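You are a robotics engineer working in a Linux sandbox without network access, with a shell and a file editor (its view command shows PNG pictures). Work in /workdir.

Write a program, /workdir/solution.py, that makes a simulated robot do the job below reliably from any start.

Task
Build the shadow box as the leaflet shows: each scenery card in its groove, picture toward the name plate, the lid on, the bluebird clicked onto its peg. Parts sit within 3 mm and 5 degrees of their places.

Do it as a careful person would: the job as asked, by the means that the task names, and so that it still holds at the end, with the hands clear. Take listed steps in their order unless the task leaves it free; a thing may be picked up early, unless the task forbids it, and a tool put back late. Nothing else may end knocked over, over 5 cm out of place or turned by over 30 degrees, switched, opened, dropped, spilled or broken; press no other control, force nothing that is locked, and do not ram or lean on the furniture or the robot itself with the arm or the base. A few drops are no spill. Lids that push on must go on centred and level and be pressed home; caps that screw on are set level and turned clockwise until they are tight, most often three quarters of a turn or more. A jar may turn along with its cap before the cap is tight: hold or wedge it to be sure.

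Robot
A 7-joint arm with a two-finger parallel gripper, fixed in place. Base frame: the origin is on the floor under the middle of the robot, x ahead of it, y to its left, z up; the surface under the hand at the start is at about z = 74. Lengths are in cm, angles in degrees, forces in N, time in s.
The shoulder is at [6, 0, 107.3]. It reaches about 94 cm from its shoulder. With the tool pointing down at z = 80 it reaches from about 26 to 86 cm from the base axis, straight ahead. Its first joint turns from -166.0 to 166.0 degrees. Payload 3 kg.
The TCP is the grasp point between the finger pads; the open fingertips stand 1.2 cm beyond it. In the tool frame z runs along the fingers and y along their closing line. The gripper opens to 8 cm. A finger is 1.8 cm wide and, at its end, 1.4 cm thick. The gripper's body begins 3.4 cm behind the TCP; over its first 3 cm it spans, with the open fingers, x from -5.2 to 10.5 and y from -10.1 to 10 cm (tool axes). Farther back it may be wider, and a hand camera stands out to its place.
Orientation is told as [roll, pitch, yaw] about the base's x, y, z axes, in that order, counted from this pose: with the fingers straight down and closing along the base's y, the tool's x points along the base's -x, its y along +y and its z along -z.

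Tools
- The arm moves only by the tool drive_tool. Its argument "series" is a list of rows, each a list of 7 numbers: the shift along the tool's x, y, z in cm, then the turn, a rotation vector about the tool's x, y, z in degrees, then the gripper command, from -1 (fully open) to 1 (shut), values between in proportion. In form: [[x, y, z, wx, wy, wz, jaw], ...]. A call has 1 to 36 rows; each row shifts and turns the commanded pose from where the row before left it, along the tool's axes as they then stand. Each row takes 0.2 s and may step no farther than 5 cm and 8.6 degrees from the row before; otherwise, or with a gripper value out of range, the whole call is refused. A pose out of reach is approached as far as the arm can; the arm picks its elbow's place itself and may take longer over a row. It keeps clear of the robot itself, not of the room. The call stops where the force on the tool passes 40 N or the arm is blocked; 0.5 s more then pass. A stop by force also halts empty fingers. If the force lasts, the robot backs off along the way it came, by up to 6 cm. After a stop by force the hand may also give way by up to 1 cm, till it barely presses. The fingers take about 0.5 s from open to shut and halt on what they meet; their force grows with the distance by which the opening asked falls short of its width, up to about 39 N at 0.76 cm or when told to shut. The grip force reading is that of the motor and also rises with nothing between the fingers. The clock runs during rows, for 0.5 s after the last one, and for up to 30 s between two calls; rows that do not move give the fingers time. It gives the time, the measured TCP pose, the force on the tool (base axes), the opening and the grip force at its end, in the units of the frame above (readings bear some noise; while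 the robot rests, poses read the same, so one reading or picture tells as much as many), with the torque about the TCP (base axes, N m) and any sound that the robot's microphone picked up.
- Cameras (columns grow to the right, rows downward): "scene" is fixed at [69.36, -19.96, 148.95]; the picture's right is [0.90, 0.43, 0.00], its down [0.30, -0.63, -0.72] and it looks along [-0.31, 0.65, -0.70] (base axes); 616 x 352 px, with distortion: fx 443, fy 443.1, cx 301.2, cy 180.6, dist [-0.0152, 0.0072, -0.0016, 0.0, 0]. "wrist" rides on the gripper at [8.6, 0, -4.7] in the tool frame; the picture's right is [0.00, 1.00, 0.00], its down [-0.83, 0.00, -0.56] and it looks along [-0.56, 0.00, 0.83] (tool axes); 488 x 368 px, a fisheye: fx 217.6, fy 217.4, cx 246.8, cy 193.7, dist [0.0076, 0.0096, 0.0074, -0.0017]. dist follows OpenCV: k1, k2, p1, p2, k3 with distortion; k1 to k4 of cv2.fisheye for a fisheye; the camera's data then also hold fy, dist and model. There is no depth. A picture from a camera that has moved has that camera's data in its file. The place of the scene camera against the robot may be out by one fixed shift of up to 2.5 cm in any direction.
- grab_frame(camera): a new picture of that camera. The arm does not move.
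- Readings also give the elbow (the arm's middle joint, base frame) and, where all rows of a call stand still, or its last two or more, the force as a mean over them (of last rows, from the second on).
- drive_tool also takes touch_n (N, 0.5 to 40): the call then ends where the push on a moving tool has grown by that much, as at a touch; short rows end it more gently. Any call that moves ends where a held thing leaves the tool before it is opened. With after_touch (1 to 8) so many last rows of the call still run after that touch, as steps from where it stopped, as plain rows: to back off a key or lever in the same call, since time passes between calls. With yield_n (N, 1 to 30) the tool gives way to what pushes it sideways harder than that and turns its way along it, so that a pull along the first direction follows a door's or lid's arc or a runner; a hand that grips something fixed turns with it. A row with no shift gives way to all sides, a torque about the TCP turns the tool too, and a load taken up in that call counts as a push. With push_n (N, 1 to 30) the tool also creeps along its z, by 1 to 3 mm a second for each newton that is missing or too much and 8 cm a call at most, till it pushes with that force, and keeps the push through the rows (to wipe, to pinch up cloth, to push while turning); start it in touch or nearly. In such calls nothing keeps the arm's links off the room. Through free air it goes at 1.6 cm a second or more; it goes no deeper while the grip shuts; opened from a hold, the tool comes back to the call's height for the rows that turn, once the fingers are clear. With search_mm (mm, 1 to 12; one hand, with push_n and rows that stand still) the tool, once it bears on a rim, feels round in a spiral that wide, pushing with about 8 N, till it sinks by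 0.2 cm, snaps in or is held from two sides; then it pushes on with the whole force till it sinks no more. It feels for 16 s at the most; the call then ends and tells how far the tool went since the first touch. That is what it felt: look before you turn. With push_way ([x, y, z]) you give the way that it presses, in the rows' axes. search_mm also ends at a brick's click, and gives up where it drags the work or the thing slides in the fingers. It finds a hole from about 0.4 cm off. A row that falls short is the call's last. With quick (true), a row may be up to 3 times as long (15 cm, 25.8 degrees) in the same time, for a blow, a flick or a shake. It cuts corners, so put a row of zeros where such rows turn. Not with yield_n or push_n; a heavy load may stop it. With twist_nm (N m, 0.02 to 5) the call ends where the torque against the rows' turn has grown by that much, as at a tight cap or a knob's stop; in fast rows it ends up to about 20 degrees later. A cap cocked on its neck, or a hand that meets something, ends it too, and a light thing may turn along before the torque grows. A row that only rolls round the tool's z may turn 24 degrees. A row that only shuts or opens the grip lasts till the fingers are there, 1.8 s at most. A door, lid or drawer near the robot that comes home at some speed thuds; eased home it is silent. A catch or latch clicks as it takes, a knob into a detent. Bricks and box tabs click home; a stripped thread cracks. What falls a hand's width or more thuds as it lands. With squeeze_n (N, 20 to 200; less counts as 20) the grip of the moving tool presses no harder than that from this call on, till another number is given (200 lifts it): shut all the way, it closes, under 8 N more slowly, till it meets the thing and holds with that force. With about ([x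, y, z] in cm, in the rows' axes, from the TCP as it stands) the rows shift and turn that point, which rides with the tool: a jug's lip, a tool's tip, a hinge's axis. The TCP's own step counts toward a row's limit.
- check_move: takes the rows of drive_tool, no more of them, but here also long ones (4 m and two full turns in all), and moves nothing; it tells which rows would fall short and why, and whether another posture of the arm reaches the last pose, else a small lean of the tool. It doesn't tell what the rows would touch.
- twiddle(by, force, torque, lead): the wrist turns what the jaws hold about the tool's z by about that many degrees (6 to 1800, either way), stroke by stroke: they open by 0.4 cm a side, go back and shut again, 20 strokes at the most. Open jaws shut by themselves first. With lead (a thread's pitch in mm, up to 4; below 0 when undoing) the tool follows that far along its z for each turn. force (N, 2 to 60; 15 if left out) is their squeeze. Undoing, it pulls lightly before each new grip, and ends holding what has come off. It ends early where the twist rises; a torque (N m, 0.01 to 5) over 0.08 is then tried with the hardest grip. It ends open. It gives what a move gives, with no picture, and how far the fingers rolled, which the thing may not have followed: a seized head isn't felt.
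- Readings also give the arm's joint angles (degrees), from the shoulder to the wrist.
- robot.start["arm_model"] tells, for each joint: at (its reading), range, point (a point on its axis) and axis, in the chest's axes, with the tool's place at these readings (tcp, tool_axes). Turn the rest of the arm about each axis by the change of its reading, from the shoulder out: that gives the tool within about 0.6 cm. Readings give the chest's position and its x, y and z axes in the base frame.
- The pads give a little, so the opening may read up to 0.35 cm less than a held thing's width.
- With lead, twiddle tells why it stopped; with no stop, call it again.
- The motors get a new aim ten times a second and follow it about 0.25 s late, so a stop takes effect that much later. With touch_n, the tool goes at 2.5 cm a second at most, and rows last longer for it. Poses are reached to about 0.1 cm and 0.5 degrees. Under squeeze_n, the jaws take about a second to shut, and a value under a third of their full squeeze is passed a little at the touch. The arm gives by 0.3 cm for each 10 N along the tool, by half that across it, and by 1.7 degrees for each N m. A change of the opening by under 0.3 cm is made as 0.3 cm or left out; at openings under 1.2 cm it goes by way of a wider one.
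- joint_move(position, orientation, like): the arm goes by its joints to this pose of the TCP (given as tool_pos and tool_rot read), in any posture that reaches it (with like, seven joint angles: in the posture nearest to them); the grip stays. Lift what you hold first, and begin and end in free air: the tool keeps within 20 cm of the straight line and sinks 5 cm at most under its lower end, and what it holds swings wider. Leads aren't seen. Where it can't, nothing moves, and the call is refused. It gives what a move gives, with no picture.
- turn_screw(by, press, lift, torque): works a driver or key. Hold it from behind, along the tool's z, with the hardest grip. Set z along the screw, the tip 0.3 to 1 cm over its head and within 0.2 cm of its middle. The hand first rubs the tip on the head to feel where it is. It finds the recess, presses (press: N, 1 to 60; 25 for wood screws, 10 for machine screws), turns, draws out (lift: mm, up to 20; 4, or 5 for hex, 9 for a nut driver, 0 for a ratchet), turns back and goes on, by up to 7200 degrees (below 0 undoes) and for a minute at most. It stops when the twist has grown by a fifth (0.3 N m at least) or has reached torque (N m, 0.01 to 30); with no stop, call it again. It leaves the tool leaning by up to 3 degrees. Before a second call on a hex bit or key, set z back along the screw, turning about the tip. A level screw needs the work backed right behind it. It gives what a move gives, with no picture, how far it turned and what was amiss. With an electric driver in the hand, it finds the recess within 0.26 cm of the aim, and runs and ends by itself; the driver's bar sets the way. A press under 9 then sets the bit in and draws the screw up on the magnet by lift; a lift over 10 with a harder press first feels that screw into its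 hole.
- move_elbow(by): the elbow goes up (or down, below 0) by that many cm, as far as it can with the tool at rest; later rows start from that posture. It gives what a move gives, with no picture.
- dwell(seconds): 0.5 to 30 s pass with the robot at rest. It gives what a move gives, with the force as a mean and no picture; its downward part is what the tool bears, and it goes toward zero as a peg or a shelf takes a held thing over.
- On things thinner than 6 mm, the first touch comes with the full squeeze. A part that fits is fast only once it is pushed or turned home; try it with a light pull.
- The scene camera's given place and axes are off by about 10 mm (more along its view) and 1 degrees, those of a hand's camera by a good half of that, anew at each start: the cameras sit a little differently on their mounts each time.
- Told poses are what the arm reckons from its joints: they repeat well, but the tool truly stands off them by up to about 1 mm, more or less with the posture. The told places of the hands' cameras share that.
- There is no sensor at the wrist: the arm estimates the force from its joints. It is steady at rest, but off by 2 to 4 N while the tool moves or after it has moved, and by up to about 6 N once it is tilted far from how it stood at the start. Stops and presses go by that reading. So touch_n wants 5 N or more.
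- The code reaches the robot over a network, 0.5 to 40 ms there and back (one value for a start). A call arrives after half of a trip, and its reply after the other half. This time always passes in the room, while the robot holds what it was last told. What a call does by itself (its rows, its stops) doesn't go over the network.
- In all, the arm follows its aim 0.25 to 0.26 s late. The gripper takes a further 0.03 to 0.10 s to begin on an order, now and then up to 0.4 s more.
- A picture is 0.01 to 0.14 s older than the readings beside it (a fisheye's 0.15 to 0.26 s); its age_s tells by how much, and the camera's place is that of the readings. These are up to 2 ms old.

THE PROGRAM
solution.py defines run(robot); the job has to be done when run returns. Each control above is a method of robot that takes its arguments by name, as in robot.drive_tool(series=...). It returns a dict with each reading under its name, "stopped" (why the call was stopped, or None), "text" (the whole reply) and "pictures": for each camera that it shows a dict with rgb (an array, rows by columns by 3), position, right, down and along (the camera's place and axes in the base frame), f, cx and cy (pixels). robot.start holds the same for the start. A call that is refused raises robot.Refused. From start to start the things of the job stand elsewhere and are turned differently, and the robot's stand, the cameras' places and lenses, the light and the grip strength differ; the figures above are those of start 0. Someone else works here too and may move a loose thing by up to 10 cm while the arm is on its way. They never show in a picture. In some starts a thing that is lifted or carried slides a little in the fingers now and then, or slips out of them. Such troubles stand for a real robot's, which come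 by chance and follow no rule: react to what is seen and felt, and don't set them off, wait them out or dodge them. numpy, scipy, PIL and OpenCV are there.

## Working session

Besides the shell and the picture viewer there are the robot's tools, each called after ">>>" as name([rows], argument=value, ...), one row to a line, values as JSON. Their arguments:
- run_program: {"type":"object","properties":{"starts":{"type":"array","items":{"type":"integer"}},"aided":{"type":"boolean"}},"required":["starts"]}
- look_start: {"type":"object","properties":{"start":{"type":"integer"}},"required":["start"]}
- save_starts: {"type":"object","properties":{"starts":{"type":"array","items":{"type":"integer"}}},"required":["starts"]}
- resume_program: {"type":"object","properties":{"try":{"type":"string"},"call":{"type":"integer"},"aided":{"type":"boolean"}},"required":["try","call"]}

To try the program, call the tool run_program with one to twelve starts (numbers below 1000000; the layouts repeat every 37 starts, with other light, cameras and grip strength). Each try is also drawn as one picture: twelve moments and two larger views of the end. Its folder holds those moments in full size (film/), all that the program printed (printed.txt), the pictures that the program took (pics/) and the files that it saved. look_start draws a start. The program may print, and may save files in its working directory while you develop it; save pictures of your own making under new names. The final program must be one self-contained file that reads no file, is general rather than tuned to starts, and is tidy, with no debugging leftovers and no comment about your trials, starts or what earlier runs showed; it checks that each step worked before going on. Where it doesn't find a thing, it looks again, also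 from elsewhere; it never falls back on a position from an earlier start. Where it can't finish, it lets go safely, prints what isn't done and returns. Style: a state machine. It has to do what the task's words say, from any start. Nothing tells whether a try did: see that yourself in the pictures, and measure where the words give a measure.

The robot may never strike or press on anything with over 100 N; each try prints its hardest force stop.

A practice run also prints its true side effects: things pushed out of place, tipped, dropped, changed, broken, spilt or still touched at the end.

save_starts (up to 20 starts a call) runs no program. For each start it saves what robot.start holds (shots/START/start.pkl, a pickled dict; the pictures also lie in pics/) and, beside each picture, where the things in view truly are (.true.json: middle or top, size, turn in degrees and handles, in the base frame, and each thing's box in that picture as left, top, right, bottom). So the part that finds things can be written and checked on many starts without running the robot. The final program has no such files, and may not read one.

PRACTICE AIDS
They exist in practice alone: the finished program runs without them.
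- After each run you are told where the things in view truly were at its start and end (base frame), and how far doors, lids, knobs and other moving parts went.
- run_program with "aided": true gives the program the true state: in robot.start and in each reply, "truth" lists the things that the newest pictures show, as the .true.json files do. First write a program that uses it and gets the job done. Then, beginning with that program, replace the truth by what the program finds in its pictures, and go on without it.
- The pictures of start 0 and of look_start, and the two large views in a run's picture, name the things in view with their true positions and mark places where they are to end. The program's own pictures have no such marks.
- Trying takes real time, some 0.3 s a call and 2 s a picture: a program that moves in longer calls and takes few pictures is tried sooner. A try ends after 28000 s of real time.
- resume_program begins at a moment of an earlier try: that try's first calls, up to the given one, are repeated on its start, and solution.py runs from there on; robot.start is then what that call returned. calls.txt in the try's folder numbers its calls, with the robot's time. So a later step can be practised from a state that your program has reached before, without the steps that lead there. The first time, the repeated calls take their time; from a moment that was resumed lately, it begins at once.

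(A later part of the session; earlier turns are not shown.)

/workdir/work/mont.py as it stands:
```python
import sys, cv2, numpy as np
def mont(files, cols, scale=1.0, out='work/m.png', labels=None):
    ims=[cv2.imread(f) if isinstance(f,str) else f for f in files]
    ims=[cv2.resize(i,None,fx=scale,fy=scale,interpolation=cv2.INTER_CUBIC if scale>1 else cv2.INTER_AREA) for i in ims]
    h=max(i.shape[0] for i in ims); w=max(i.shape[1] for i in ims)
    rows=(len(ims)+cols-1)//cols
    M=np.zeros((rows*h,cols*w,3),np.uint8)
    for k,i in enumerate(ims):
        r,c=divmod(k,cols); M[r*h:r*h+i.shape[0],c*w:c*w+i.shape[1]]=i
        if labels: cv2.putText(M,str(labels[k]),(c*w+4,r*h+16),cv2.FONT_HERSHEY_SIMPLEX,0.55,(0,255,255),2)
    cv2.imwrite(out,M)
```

>>> run_program(starts=[35], aided=true)

```text
start 35: the program crashed; ended at 1 s after 2 calls; force stops 0; side effects: none; picture: runs/004_start35/film.png
truly, at the start (base frame, cm): shadow box frame middle [42.0, 32.1, 80.7], turned -45.0 degrees; blue scenery card middle [24.6, 63.5, 79.9], turned -45.0 degrees; purple scenery card middle [26.0, 42.3, 79.9], turned -45.0 degrees; teal scenery card middle [14.7, 53.6, 79.9], turned -45.0 degrees; green scenery card middle [35.9, 52.2, 79.9], turned -45.0 degrees; brown scenery card middle [20.9, 37.3, 79.9], turned -45.0 degrees; yellow scenery card middle [19.6, 58.6, 79.9], turned -45.0 degrees; red scenery card middle [30.8, 47.1, 79.9], turned -45.0 degrees; shadow box lid middle [57.8, 18.3, 77.1], turned -45.0 degrees; wooden bluebird middle [63.5, -1.3, 75.9], turned 41.0 degrees; shadow box project board middle [41.6, 31.7, 75.2], turned -45.0 degrees
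truly, at the end (base frame, cm): shadow box frame middle [42.0, 32.1, 80.7], turned -45.0 degrees; blue scenery card middle [24.6, 63.5, 79.9], turned -45.0 degrees; purple scenery card middle [26.0, 42.3, 79.9], turned -45.0 degrees; teal scenery card middle [14.7, 53.6, 79.9], turned -45.0 degrees; green scenery card middle [35.9, 52.2, 79.9], turned -45.0 degrees; brown scenery card middle [20.9, 37.3, 79.9], turned -45.0 degrees; yellow scenery card middle [19.6, 58.6, 79.9], turned -45.0 degrees; red scenery card middle [30.8, 47.1, 79.9], turned -45.0 degrees; shadow box lid middle [57.8, 18.3, 77.1], turned -45.0 degrees; wooden bluebird middle [63.5, -1.3, 75.9], turned 41.0 degrees; shadow box project board middle [41.6, 31.7, 75.2], turned -45.0 degrees
'size': [13.0, 0.2, 10.0], 'yaw': -45.0, 'tilt': 0, 'foot_top_z': [74.9, 84.9]}, {'name': 'purple scenery card', 'centre': [26.0, 42.3, 79.9], 'size': [13.0, 0.2, 10.0], 'yaw': -45.0, 'tilt': 0, 'foot_top_z': [74.9, 84.9]}, {'name': 'teal scenery card', 'centre': [14.7, 53.6, 79.9], 'size': [13.0, 0.2, 10.0], 'yaw': -45.0, 'tilt': 0, 'foot_top_z': [74.9, 84.9]}, {'name': 'green scenery card', 'centre': [35.9, 52.2, 79.9], 'size': [13.0, 0.2, 10.0], 'yaw': -45.0, 'tilt': 0, 'foot_top_z': [74.9, 84.9]}, {'name': 'brown scenery card', 'centre': [20.9, 37.3, 79.9], 'size': [13.0, 0.2, 10.0], 'yaw': -45.0, 'tilt': 2, 'foot_top_z': [74.9, 84.9]}, {'name': 'yellow scenery card', 'centre': [19.6, 58.6, 79.9], 'size': [13.0, 0.2, 10.0], 'yaw': -45.0, 'tilt': 0, 'foot_top_z': [74.9, 84.9]}, {'name': 'red scenery card', 'centre': [30.8, 47.1, 79.9], 'size': [13.0, 0.2, 10.0], 'yaw': -45.0, 'tilt': 3, 'foot_top_z': [74.9, 84.9]}, {'name': 'shadow box lid', 'centre': [57.8, 18.3, 77.1], 'size': [16.4, 18.4, 4.4], 'yaw': -45.0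, 'tilt': 0, 'foot_top_z': [74.9, 79.3]}, {'name': 'wooden bluebird', 'centre': [63.5, -1.3, 75.9], 'size': [4.8, 2.2, 3.6], 'yaw': 41.0, 'tilt': 99, 'foot_top_z': [74.5, 77.3]}, {'name': 'shadow box project board', 'centre': [41.6, 31.7, 75.2], 'size': [84.0, 31.0, 2.5], 'yaw': -45.0, 'tilt': 0, 'foot_top_z': [74.0, 76.5]}]
dict_keys(['stopped', 'text', 'time_s', 'tool_pos', 'tool_rot', 'contact_force', 'moment', 'width', 'grasp_force', 'joint angles', 'elbow', "joints allow a turn about the tool's z of", 'chest position', 'chest axes', 'truth', 'pictures']) time_s: 0.7
tool_pos: [37.65, 30.59, 108.44]
tool_rot: [-0.1, 0.0, -0.1]
contact_force: [-2.4, -1.5, -0.7]
moment: [0.14, -0.58, -0.17]
width: 8.01
grasp_force: 0.1
joint angles: [42.5, -19.2, 1.4, 137.1, 0.4, 62.1, 43.7]
elbow: [3.99, -1.6, 139.9]
joints allow a turn about the tool's z of: [80.0, -300.0]
chest position: [-0.01, -0.0, 107.3]
chest axes: [[1.0, 0.0, 0.0], [0.0, 1.0, 0.0], [0.0, 0.0, 1.0]] []
dict_keys(['stopped', 'text', 'taken', 'truth', 'pictures']) taken ['wrist']
Traceback (most recent call last):
  File "solution.py", line 48, in run
    L=T['shadow box leaflet']; c=np.array(L['centre']); y=L['yaw']
      ~^^^^^^^^^^^^^^^^^^^^^^
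KeyError: 'shadow box leaflet'
```

>>> run_program(starts=[15], aided=true)

```text
start 15: the program ran to its end; ended at 57 s after 56 calls; force stops 0; side effects: none; picture: runs/005_start15/film.png
truly, at the start (base frame, cm): shadow box frame middle [40.0, 38.7, 80.7], turned -47.0 degrees; blue scenery card middle [23.7, 70.7, 79.9], turned -47.0 degrees; purple scenery card middle [24.4, 49.4, 79.9], turned -47.0 degrees; teal scenery card middle [13.5, 61.1, 79.9], turned -47.0 degrees; green scenery card middle [34.6, 58.9, 79.9], turned -47.0 degrees; brown scenery card middle [19.1, 44.5, 79.9], turned -47.0 degrees; yellow scenery card middle [18.6, 65.9, 79.9], turned -47.0 degrees; red scenery card middle [29.3, 54.0, 79.9], turned -47.0 degrees; shadow box lid middle [51.6, 20.4, 77.1], turned 124.0 degrees; wooden bluebird middle [57.5, 7.8, 75.9], turned 58.0 degrees; shadow box project board middle [39.5, 38.3, 75.2], turned -47.0 degrees; shadow box leaflet middle [55.5, 67.3, 87.3], turned -44.0 degrees
truly, at the end (base frame, cm): shadow box frame middle [40.0, 38.7, 80.7], turned -47.0 degrees; blue scenery card middle [23.7, 70.7, 79.9], turned -47.0 degrees; purple scenery card middle [24.4, 49.4, 79.9], turned -47.0 degrees; teal scenery card middle [13.5, 61.1, 79.9], turned -47.0 degrees; green scenery card middle [34.6, 58.9, 79.9], turned -47.0 degrees; brown scenery card middle [19.1, 44.5, 79.9], turned -47.0 degrees; yellow scenery card middle [18.6, 65.9, 79.9], turned -47.0 degrees; red scenery card middle [29.3, 54.0, 79.9], turned -47.0 degrees; shadow box lid middle [51.6, 20.4, 77.1], turned 124.0 degrees; wooden bluebird middle [57.5, 7.8, 75.9], turned 58.0 degrees; yellow stamped t-shirt middle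 [93.5, -3.1, 77.0], its own corners (two of the hem, then the upper outer ends) [[90.2, -4.8, 74.2], [86.8, 0.0, 74.2], [88.1, -4.0, 76.3], [95.9, -0.6, 74.1]], the middle of its top edge [91.4, 3.7, 74.2], 21% lying open; shadow box project board middle [39.5, 38.3, 75.2], turned -47.0 degrees
9 33.89 90.94] err [ 0.   -0.11 -0.04] [-0.21  0.08 -0.  ] F [0.3, 0.0, -0.4] q [48.0, 8.5, -6.6, 134.6, 1.5, 37.1, 87.3] t 24.0
go [44.49 33.78 96.9 ] err [-0.03  0.07 -0.05] [ 0.15  0.14 -0.1 ] F [0.0, 0.6, 1.0] q [47.7, 1.9, -6.4, 132.7, 0.6, 45.4, 87.9] t 24.9
go [51.28 20.88 94.34] err [ 0.05 -0.02  0.03] [ 0.19  0.25 -0.1 ] F [-0.1, 0.2, 0.9] q [33.4, 2.5, -8.7, 136.2, 1.0, 41.5, -100.0] t 30.4
go [49.6  23.37 90.34] err [ 0.02 -0.1   0.06] [ 0.22 -0.33  0.1 ] F [0.3, -0.5, 1.3] q [42.4, 6.6, -14.1, 138.6, 2.9, 34.6, -98.1] t 31.3
go [52.08 20.72 94.34] err [-0.03  0.17 -0.03] [-0.17  0.25 -0.1 ] F [0.2, 0.3, -0.5] q [43.0, 3.8, -18.6, 134.9, 1.8, 41.9, -10.8] t 34.6
go [54.57 22.4  90.34] err [ 0.03 -0.02 -0.03] [-0.17 -0.11 -0.  ] F [0.4, 0.6, 0.4] q [42.1, 12.8, -17.2, 130.2, 5.8, 37.6, -13.3] t 35.5
go [57.99  7.49 93.14] err [ 0.03  0.03 -0.02] [ 0.12 -0.19  0.1 ] F [0.2, 0.9, 0.5] q [37.5, 8.8, -29.2, 131.6, 6.7, 40.7, 35.3] t 38.0
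go [57.99  7.49 83.14] err [-0.03 -0.04  0.02] [ 0.14  0.03 -0.1 ] F [0.4, -0.1, -0.6] q [35.7, 22.6, -25.8, 131.7, 20.2, 29.3, 25.9] t 39.4
go [63.08  4.31 83.14] err [-0.02 -0.01 -0.03] [ 0.11  0.17 -0.  ] F [-0.2, 1.2, -0.5] q [29.8, 28.7, -24.8, 121.6, 21.3, 34.0, 21.8] t 40.5
go [57.99  7.49 93.14] err [-0.07  0.09 -0.04] [-0.41 -0.1   0.1 ] F [0.6, 1.3, -0.2] q [39.8, 8.9, -31.4, 131.6, 6.5, 40.9, 35.7] t 42.0
go [57.81  8.29 93.14] err [ 0.09 -0.07  0.02] [ 0.12 -0.19  0.3 ] F [-0.6, -0.4, 0.9] q [30.1, 8.2, -21.1, 131.6, 4.7, 40.6, -52.7] t 45.1
go [57.81  8.29 80.14] err [-0.02  0.01 -0.02] [ 0.11  0.17 -0.5 ] F [-0.2, 0.6, 0.2] q [28.6, 25.9, -17.5, 131.1, 18.2, 25.3, -61.3] t 46.6
go [60.99 13.38 80.14] err [-0.1  -0.    0.01] [ 0.11  0.17 -0.  ] F [-0.2, 0.6, 0.1] q [31.0, 30.2, -16.3, 122.8, 17.1, 29.2, -56.2] t 48.5
go [57.81  8.29 93.14] err [-0.05  0.02  0.1 ] [-0.24 -0.2   0.  ] F [0.1, 0.9, 0.1] q [32.5, 8.0, -23.3, 131.9, 4.4, 40.7, -52.0] t 50.0
go [57.01  8.11 93.14] err [ 0.03 -0.02 -0.05] [-0.14 -0.03  0.2 ] F [0.4, 0.8, 1.2] q [23.8, 6.7, -14.7, 133.2, 2.5, 40.3, -141.0] t 53.1
go [57.01  8.11 83.14] err [ 0.01  0.02 -0.05] [-0.08  0.05 -0.  ] F [-0.7, 0.5, 0.9] q [24.9, 20.1, -14.7, 133.7, 10.7, 27.3, -146.5] t 54.5
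go [51.92 11.29 83.14] err [-0.03  0.04  0.  ] [ 0.31 -0.07 -0.  ] F [-0.1, 0.2, -0.3] q [28.6, 14.7, -13.5, 142.5, 9.4, 23.3, -141.0] t 55.4
go [57.01  8.11 93.14] err [ 0.05  0.07 -0.02] [-0.14 -0.03 -0.  ] F [0.0, 1.1, 0.3] q [25.8, 6.8, -16.6, 133.2, 2.8, 40.3, -140.8] t 57.5
```

```bash
cd /workdir; ls runs/005_start15 runs/005_start15/pics; head -c 1500 runs/005_start15/calls.txt; python3 -c "
import sys,pickle; sys.path.insert(0,'work')
from mont import *
S=pickle.load(open('runs/005_start15/shots.pkl','rb'))
print([s['tag'] for s in S])
L=[s['rgb'][::-1,::-1,::-1].copy() for s in S if s['tag']=='leaf']
mont(L[:6],3,1.3,'work/a.png')
"
```

```text
runs/005_start15:
calls.txt
film
film.png
pics
printed.txt
shots.pkl
solution.py

runs/005_start15/pics:
000_scene.json
000_scene.png
000_wrist.json
000_wrist.png
002_wrist.json
002_wrist.png
004_wrist.json
004_wrist.png
006_wrist.json
006_wrist.png
009_wrist.json
009_wrist.png
011_wrist.json
011_wrist.png
013_wrist.json
013_wrist.png
015_wrist.json
015_wrist.png
018_wrist.json
018_wrist.png
021_wrist.json
021_wrist.png
024_wrist.json
024_wrist.png
026_wrist.json
026_wrist.png
028_wrist.json
028_wrist.png
031_wrist.json
031_wrist.png
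033_wrist.json
033_wrist.png
037_wrist.json
037_wrist.png
039_wrist.json
039_wrist.png
041_wrist.json
041_wrist.png
044_wrist.json
044_wrist.png
047_wrist.json
047_wrist.png
049_wrist.json
049_wrist.png
054_wrist.json
054_wrist.png
057_wrist.json
057_wrist.png
062_wrist.json
062_wrist.png
064_wrist.json
064_wrist.png
1 0.7 s drive_tool
2 0.7 s grab_frame
3 2.9 s drive_tool
4 2.9 s grab_frame
5 4.4 s drive_tool
6 4.4 s grab_frame
7 5.7 s drive_tool
8 5.7 s grab_frame
9 7.1 s drive_tool
10 7.1 s grab_frame
11 8.2 s drive_tool
12 8.2 s grab_frame
13 10.3 s drive_tool
14 10.3 s grab_frame
15 11.6 s drive_tool
16 11.6 s grab_frame
17 13.0 s drive_tool
18 16.3 s drive_tool
19 16.3 s grab_frame
20 17.4 s drive_tool
21 17.4 s grab_frame
22 18.6 s drive_tool
23 18.6 s grab_frame
24 21.7 s drive_tool
25 21.7 s grab_frame
26 22.8 s drive_tool
27 22.9 s grab_frame
28 24.0 s drive_tool
29 24.0 s grab_frame
30 24.9 s drive_tool
31 30.4 s drive_tool
32 30.4 s grab_frame
33 31.3 s drive_tool
34 31.4 s grab_frame
35 34.6 s drive_tool
36 34.6 s grab_frame
37 35.5 s drive_tool
38 35.5 s grab_frame
39 38.0 s drive_tool
40 39.4 s drive_tool
41 39.4 s grab_frame
42 40.5 s drive_tool
43 40.5 s grab_frame
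44 42.0 s drive_tool
45 45.1 s drive_tool
46 46.6 s drive_tool
47 46.6 s grab_frame
48 48.5 s drive_tool
49 48.5 s grab_frame
50 50.0 s drive_tool
51 53.1 s drive_tool
52 54.5 s drive_tool
53 54.5 s grab_frame
54 55.4 s drive_tool
55 55.4 s grab_frame
56 57.5 s drive_tool
['leaf', 'leaf', 'leaf', 'leaf', 'leaf', 'leaf', 'leaf', 'frame', 'frame', 'frame', 'frame', 'frame', 'frame', 'lid', 'lid', 'lid', 'lid', 'bird', 'bird', 'bird', 'bird', 'bird', 'bird']
```

View /workdir/work/a.png

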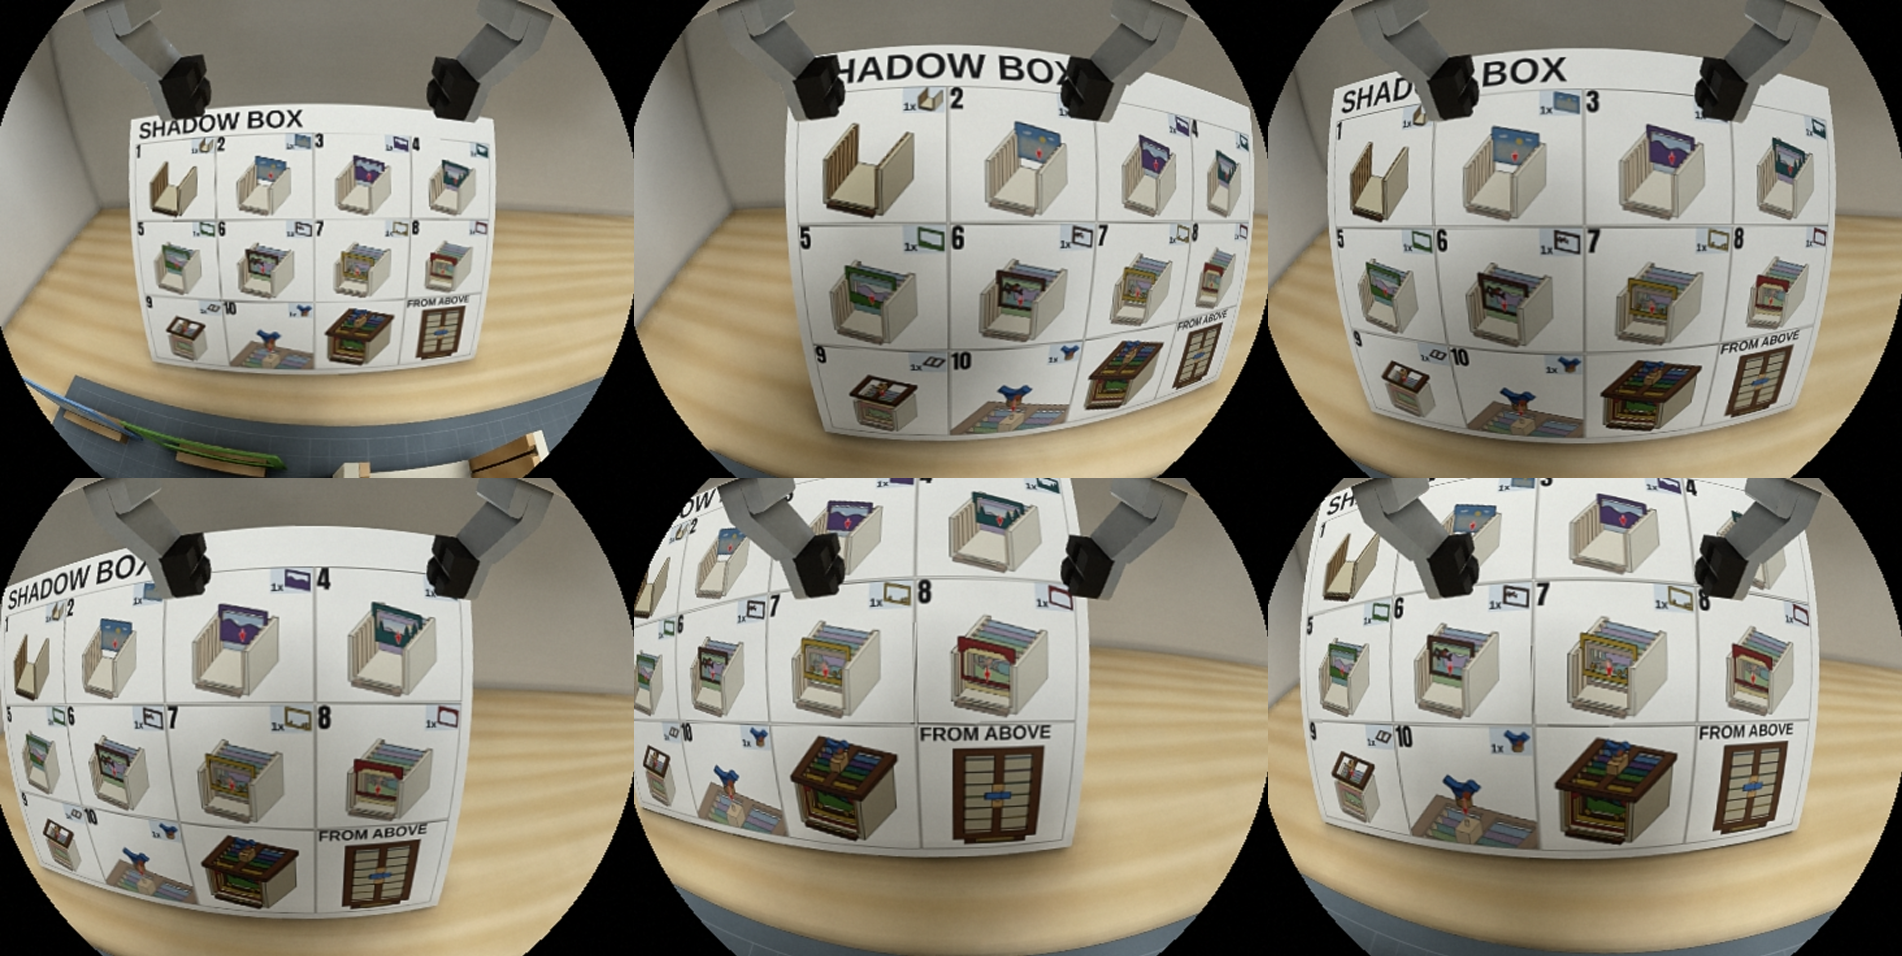

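```bash
cd /workdir; python3 -c "
import sys,pickle; sys.path.insert(0,'work')
from mont import *
S=pickle.load(open('runs/005_start15/shots.pkl','rb'))
L=[s['rgb'][::-1,::-1,::-1].copy() for s in S if s['tag']=='leaf']
g=lambda x:(255*(x/255.)**0.7).astype('uint8')
mont([g(L[6][165:305,60:420]),g(L[5][175:295,50:410])],1,5,'work/a.png')
L=[s['rgb'][:,:,::-1].copy() for s in S if s['tag']=='frame']
mont([L[1],L[2],L[4],L[5]],2,2,'work/b.png')
"
```

```text
(no output)
```

View /workdir/work/a.png

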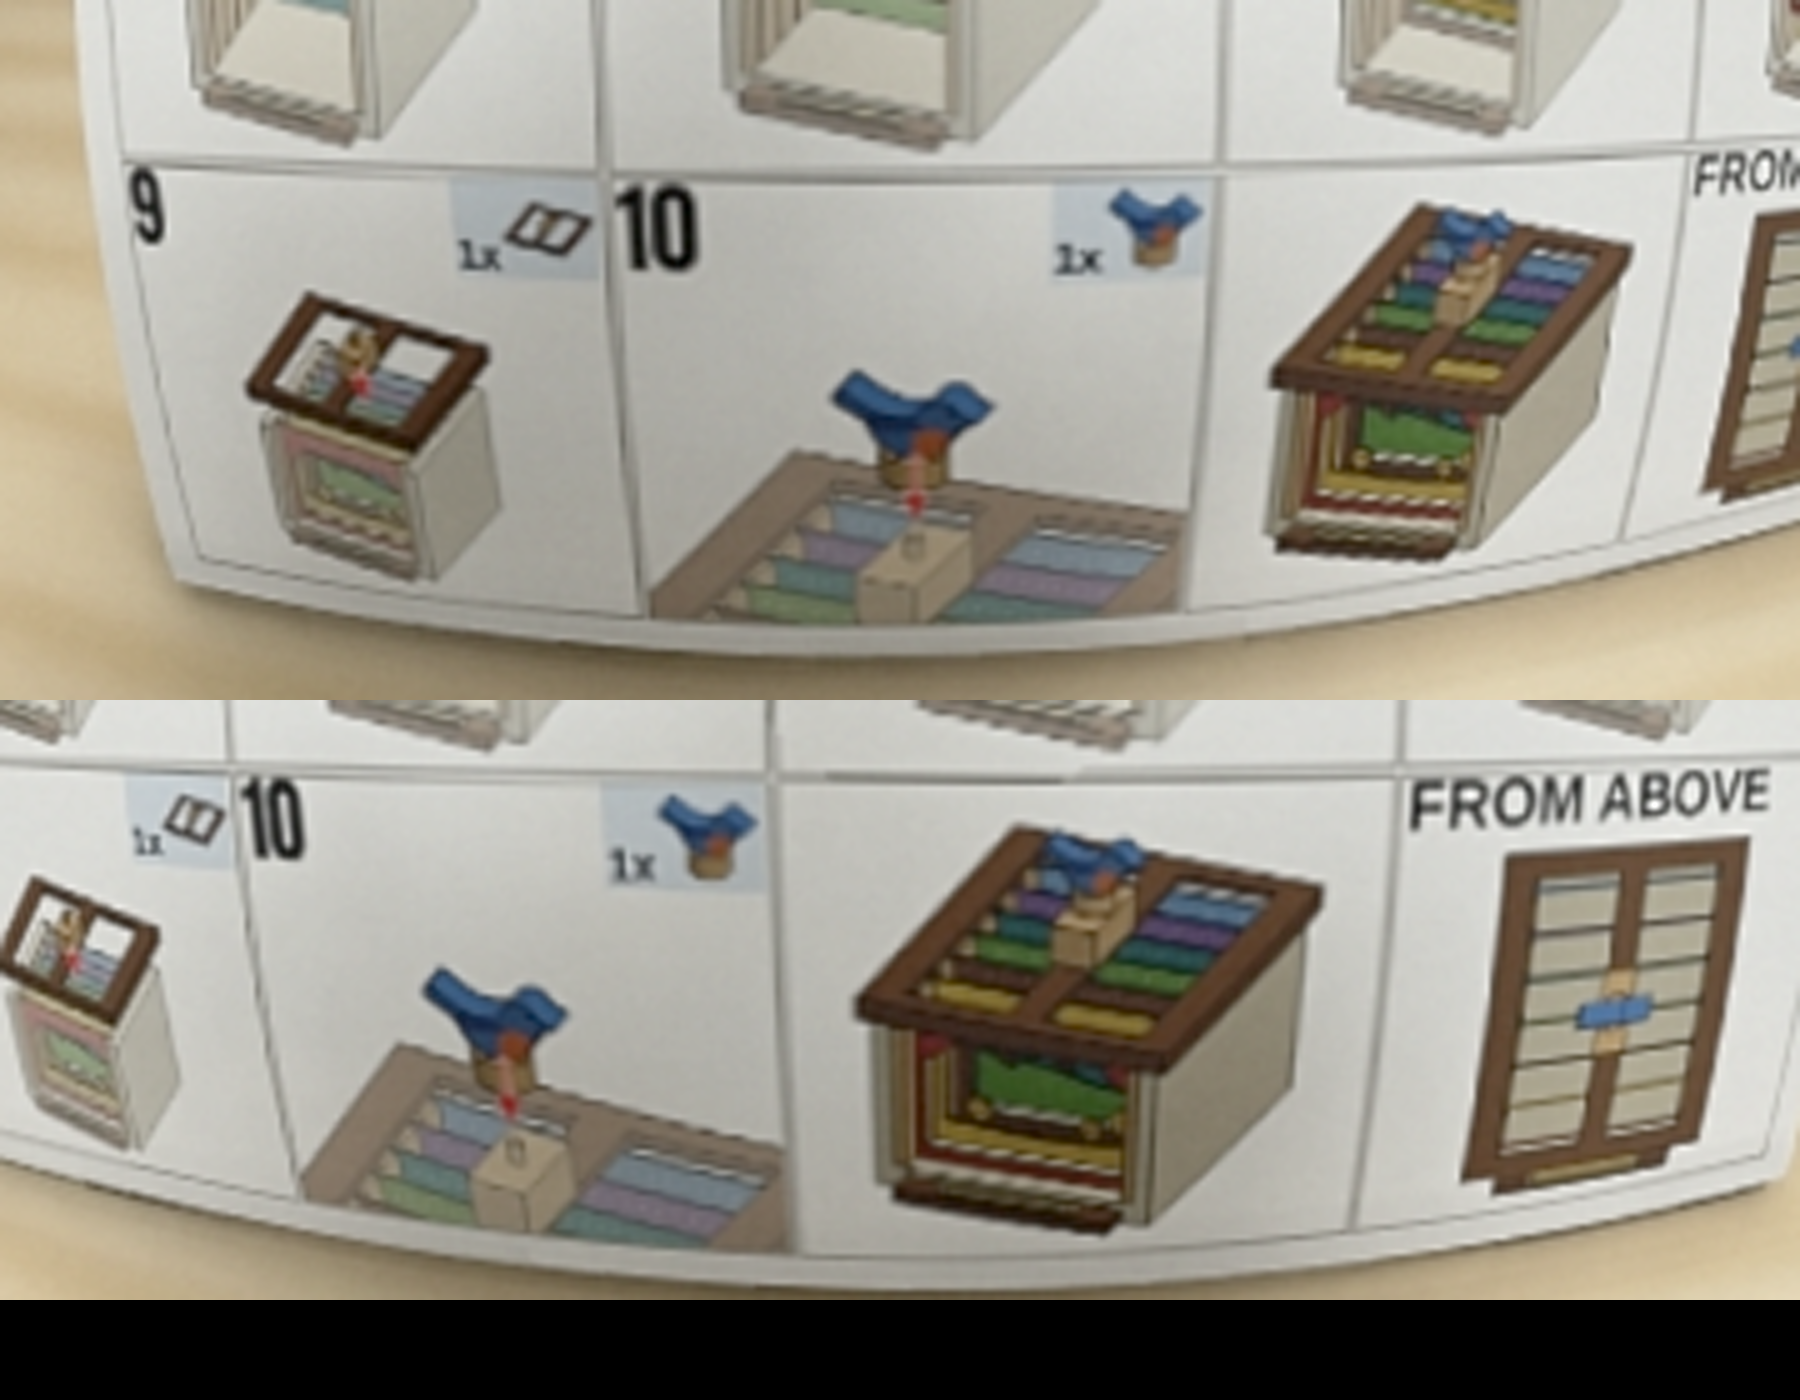

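View /workdir/work/b.png

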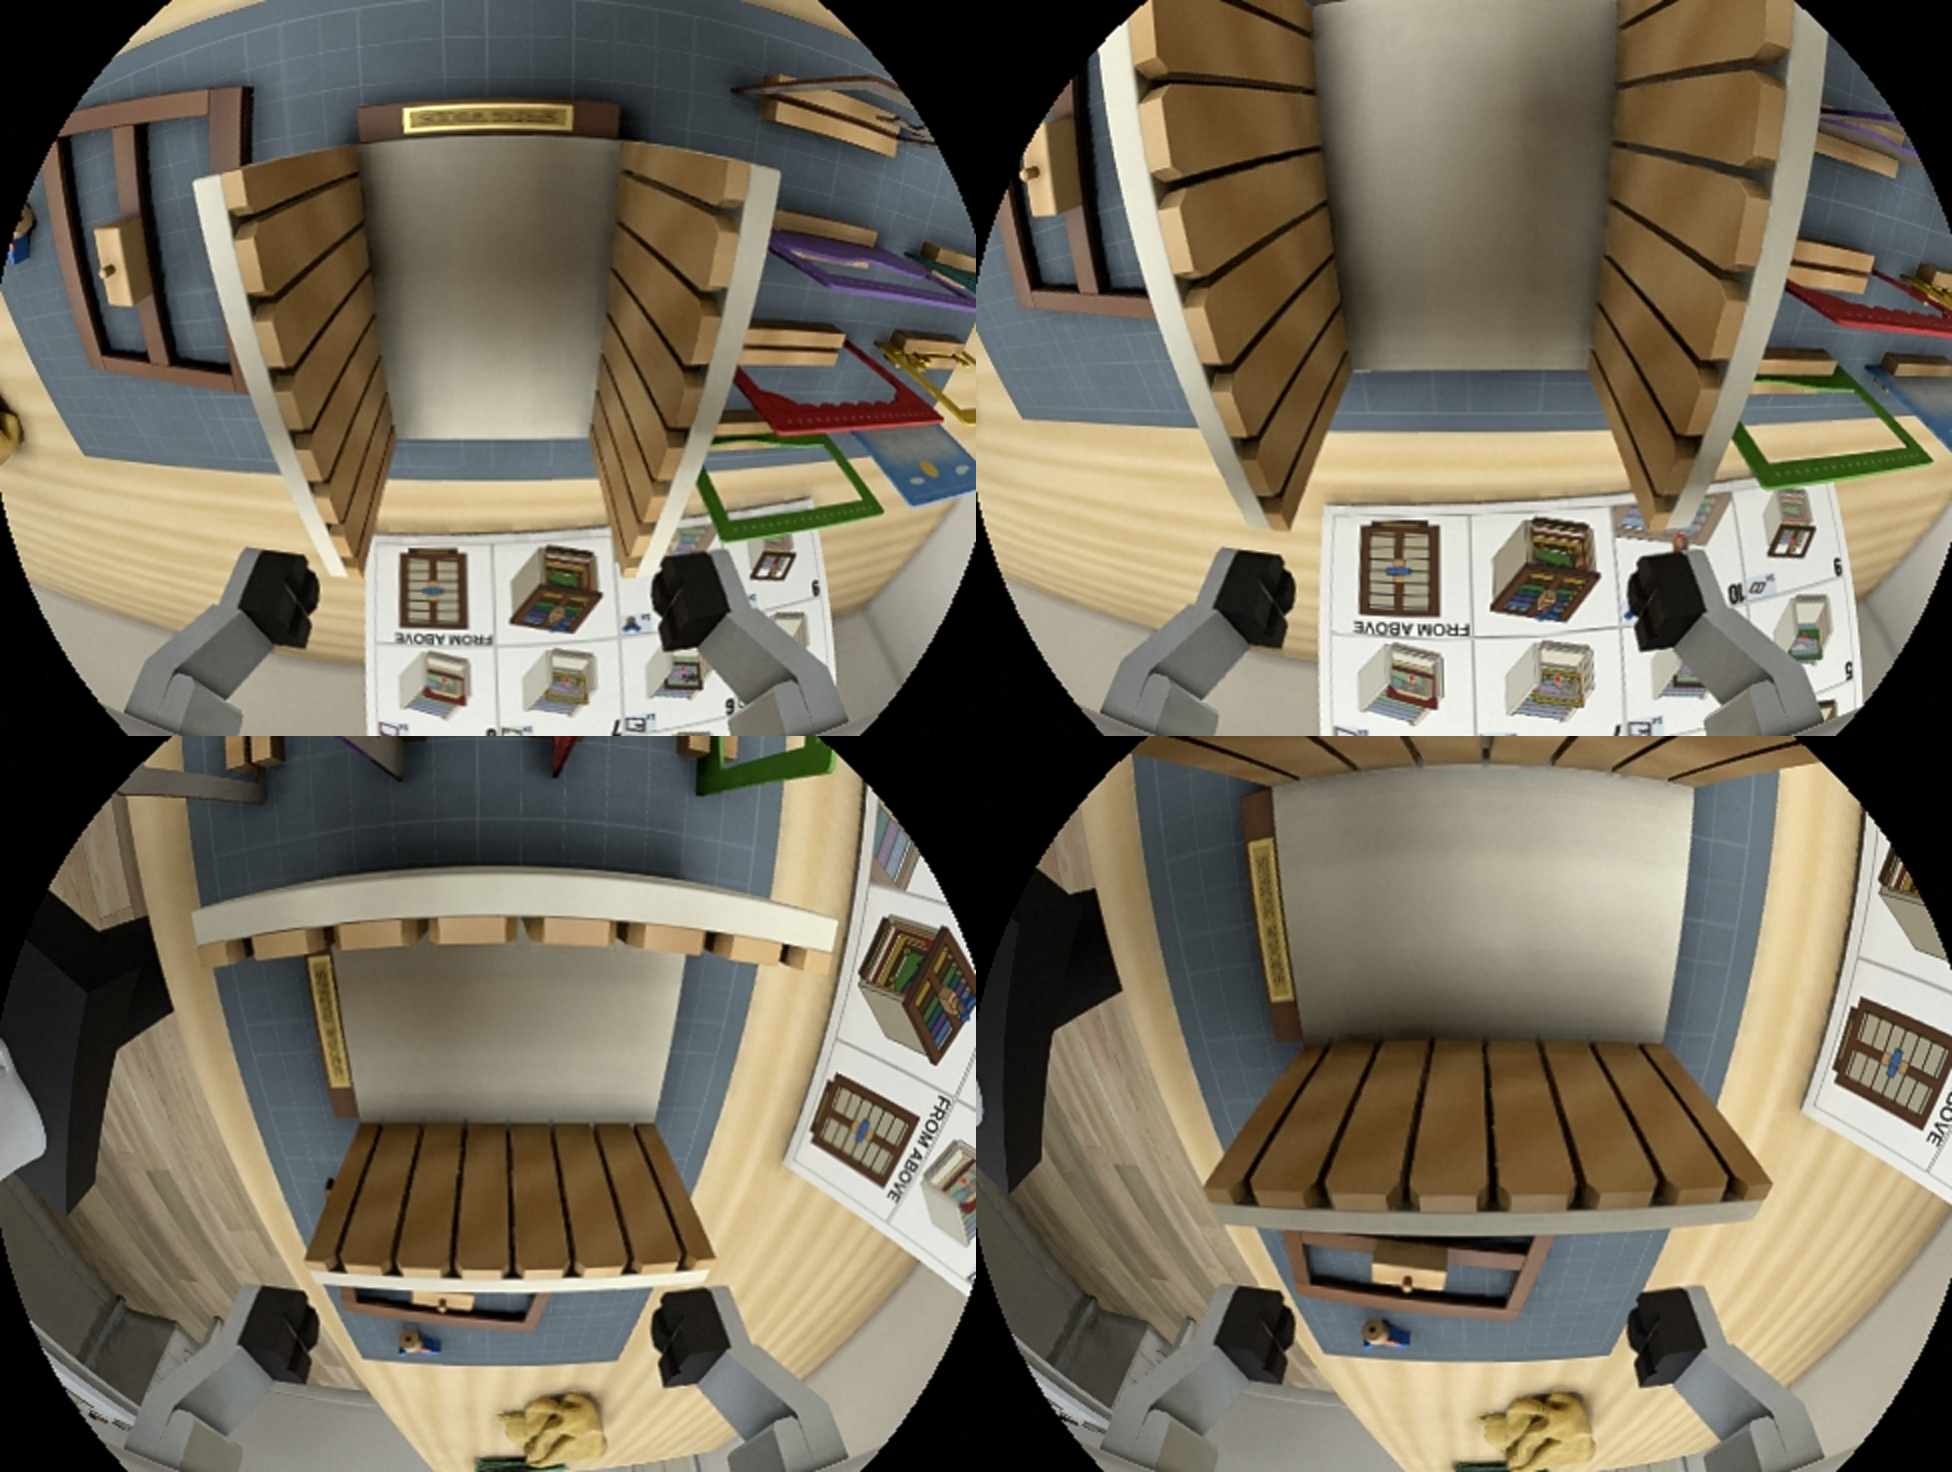

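```bash
cd /workdir; python3 -c "
import sys,pickle; sys.path.insert(0,'work')
from mont import *
S=pickle.load(open('runs/005_start15/shots.pkl','rb'))
g=lambda x:(255*(x/255.)**0.7).astype('uint8')
L=[g(s['rgb'][:,:,::-1].copy()) for s in S if s['tag']=='lid']
mont(L,2,2,'work/a.png')
L=[g(s['rgb'][10:280,110:380,::-1].copy()) for s in S if s['tag']=='bird']
mont(L,3,2.4,'work/b.png')
"
```

```text
(no output)
```

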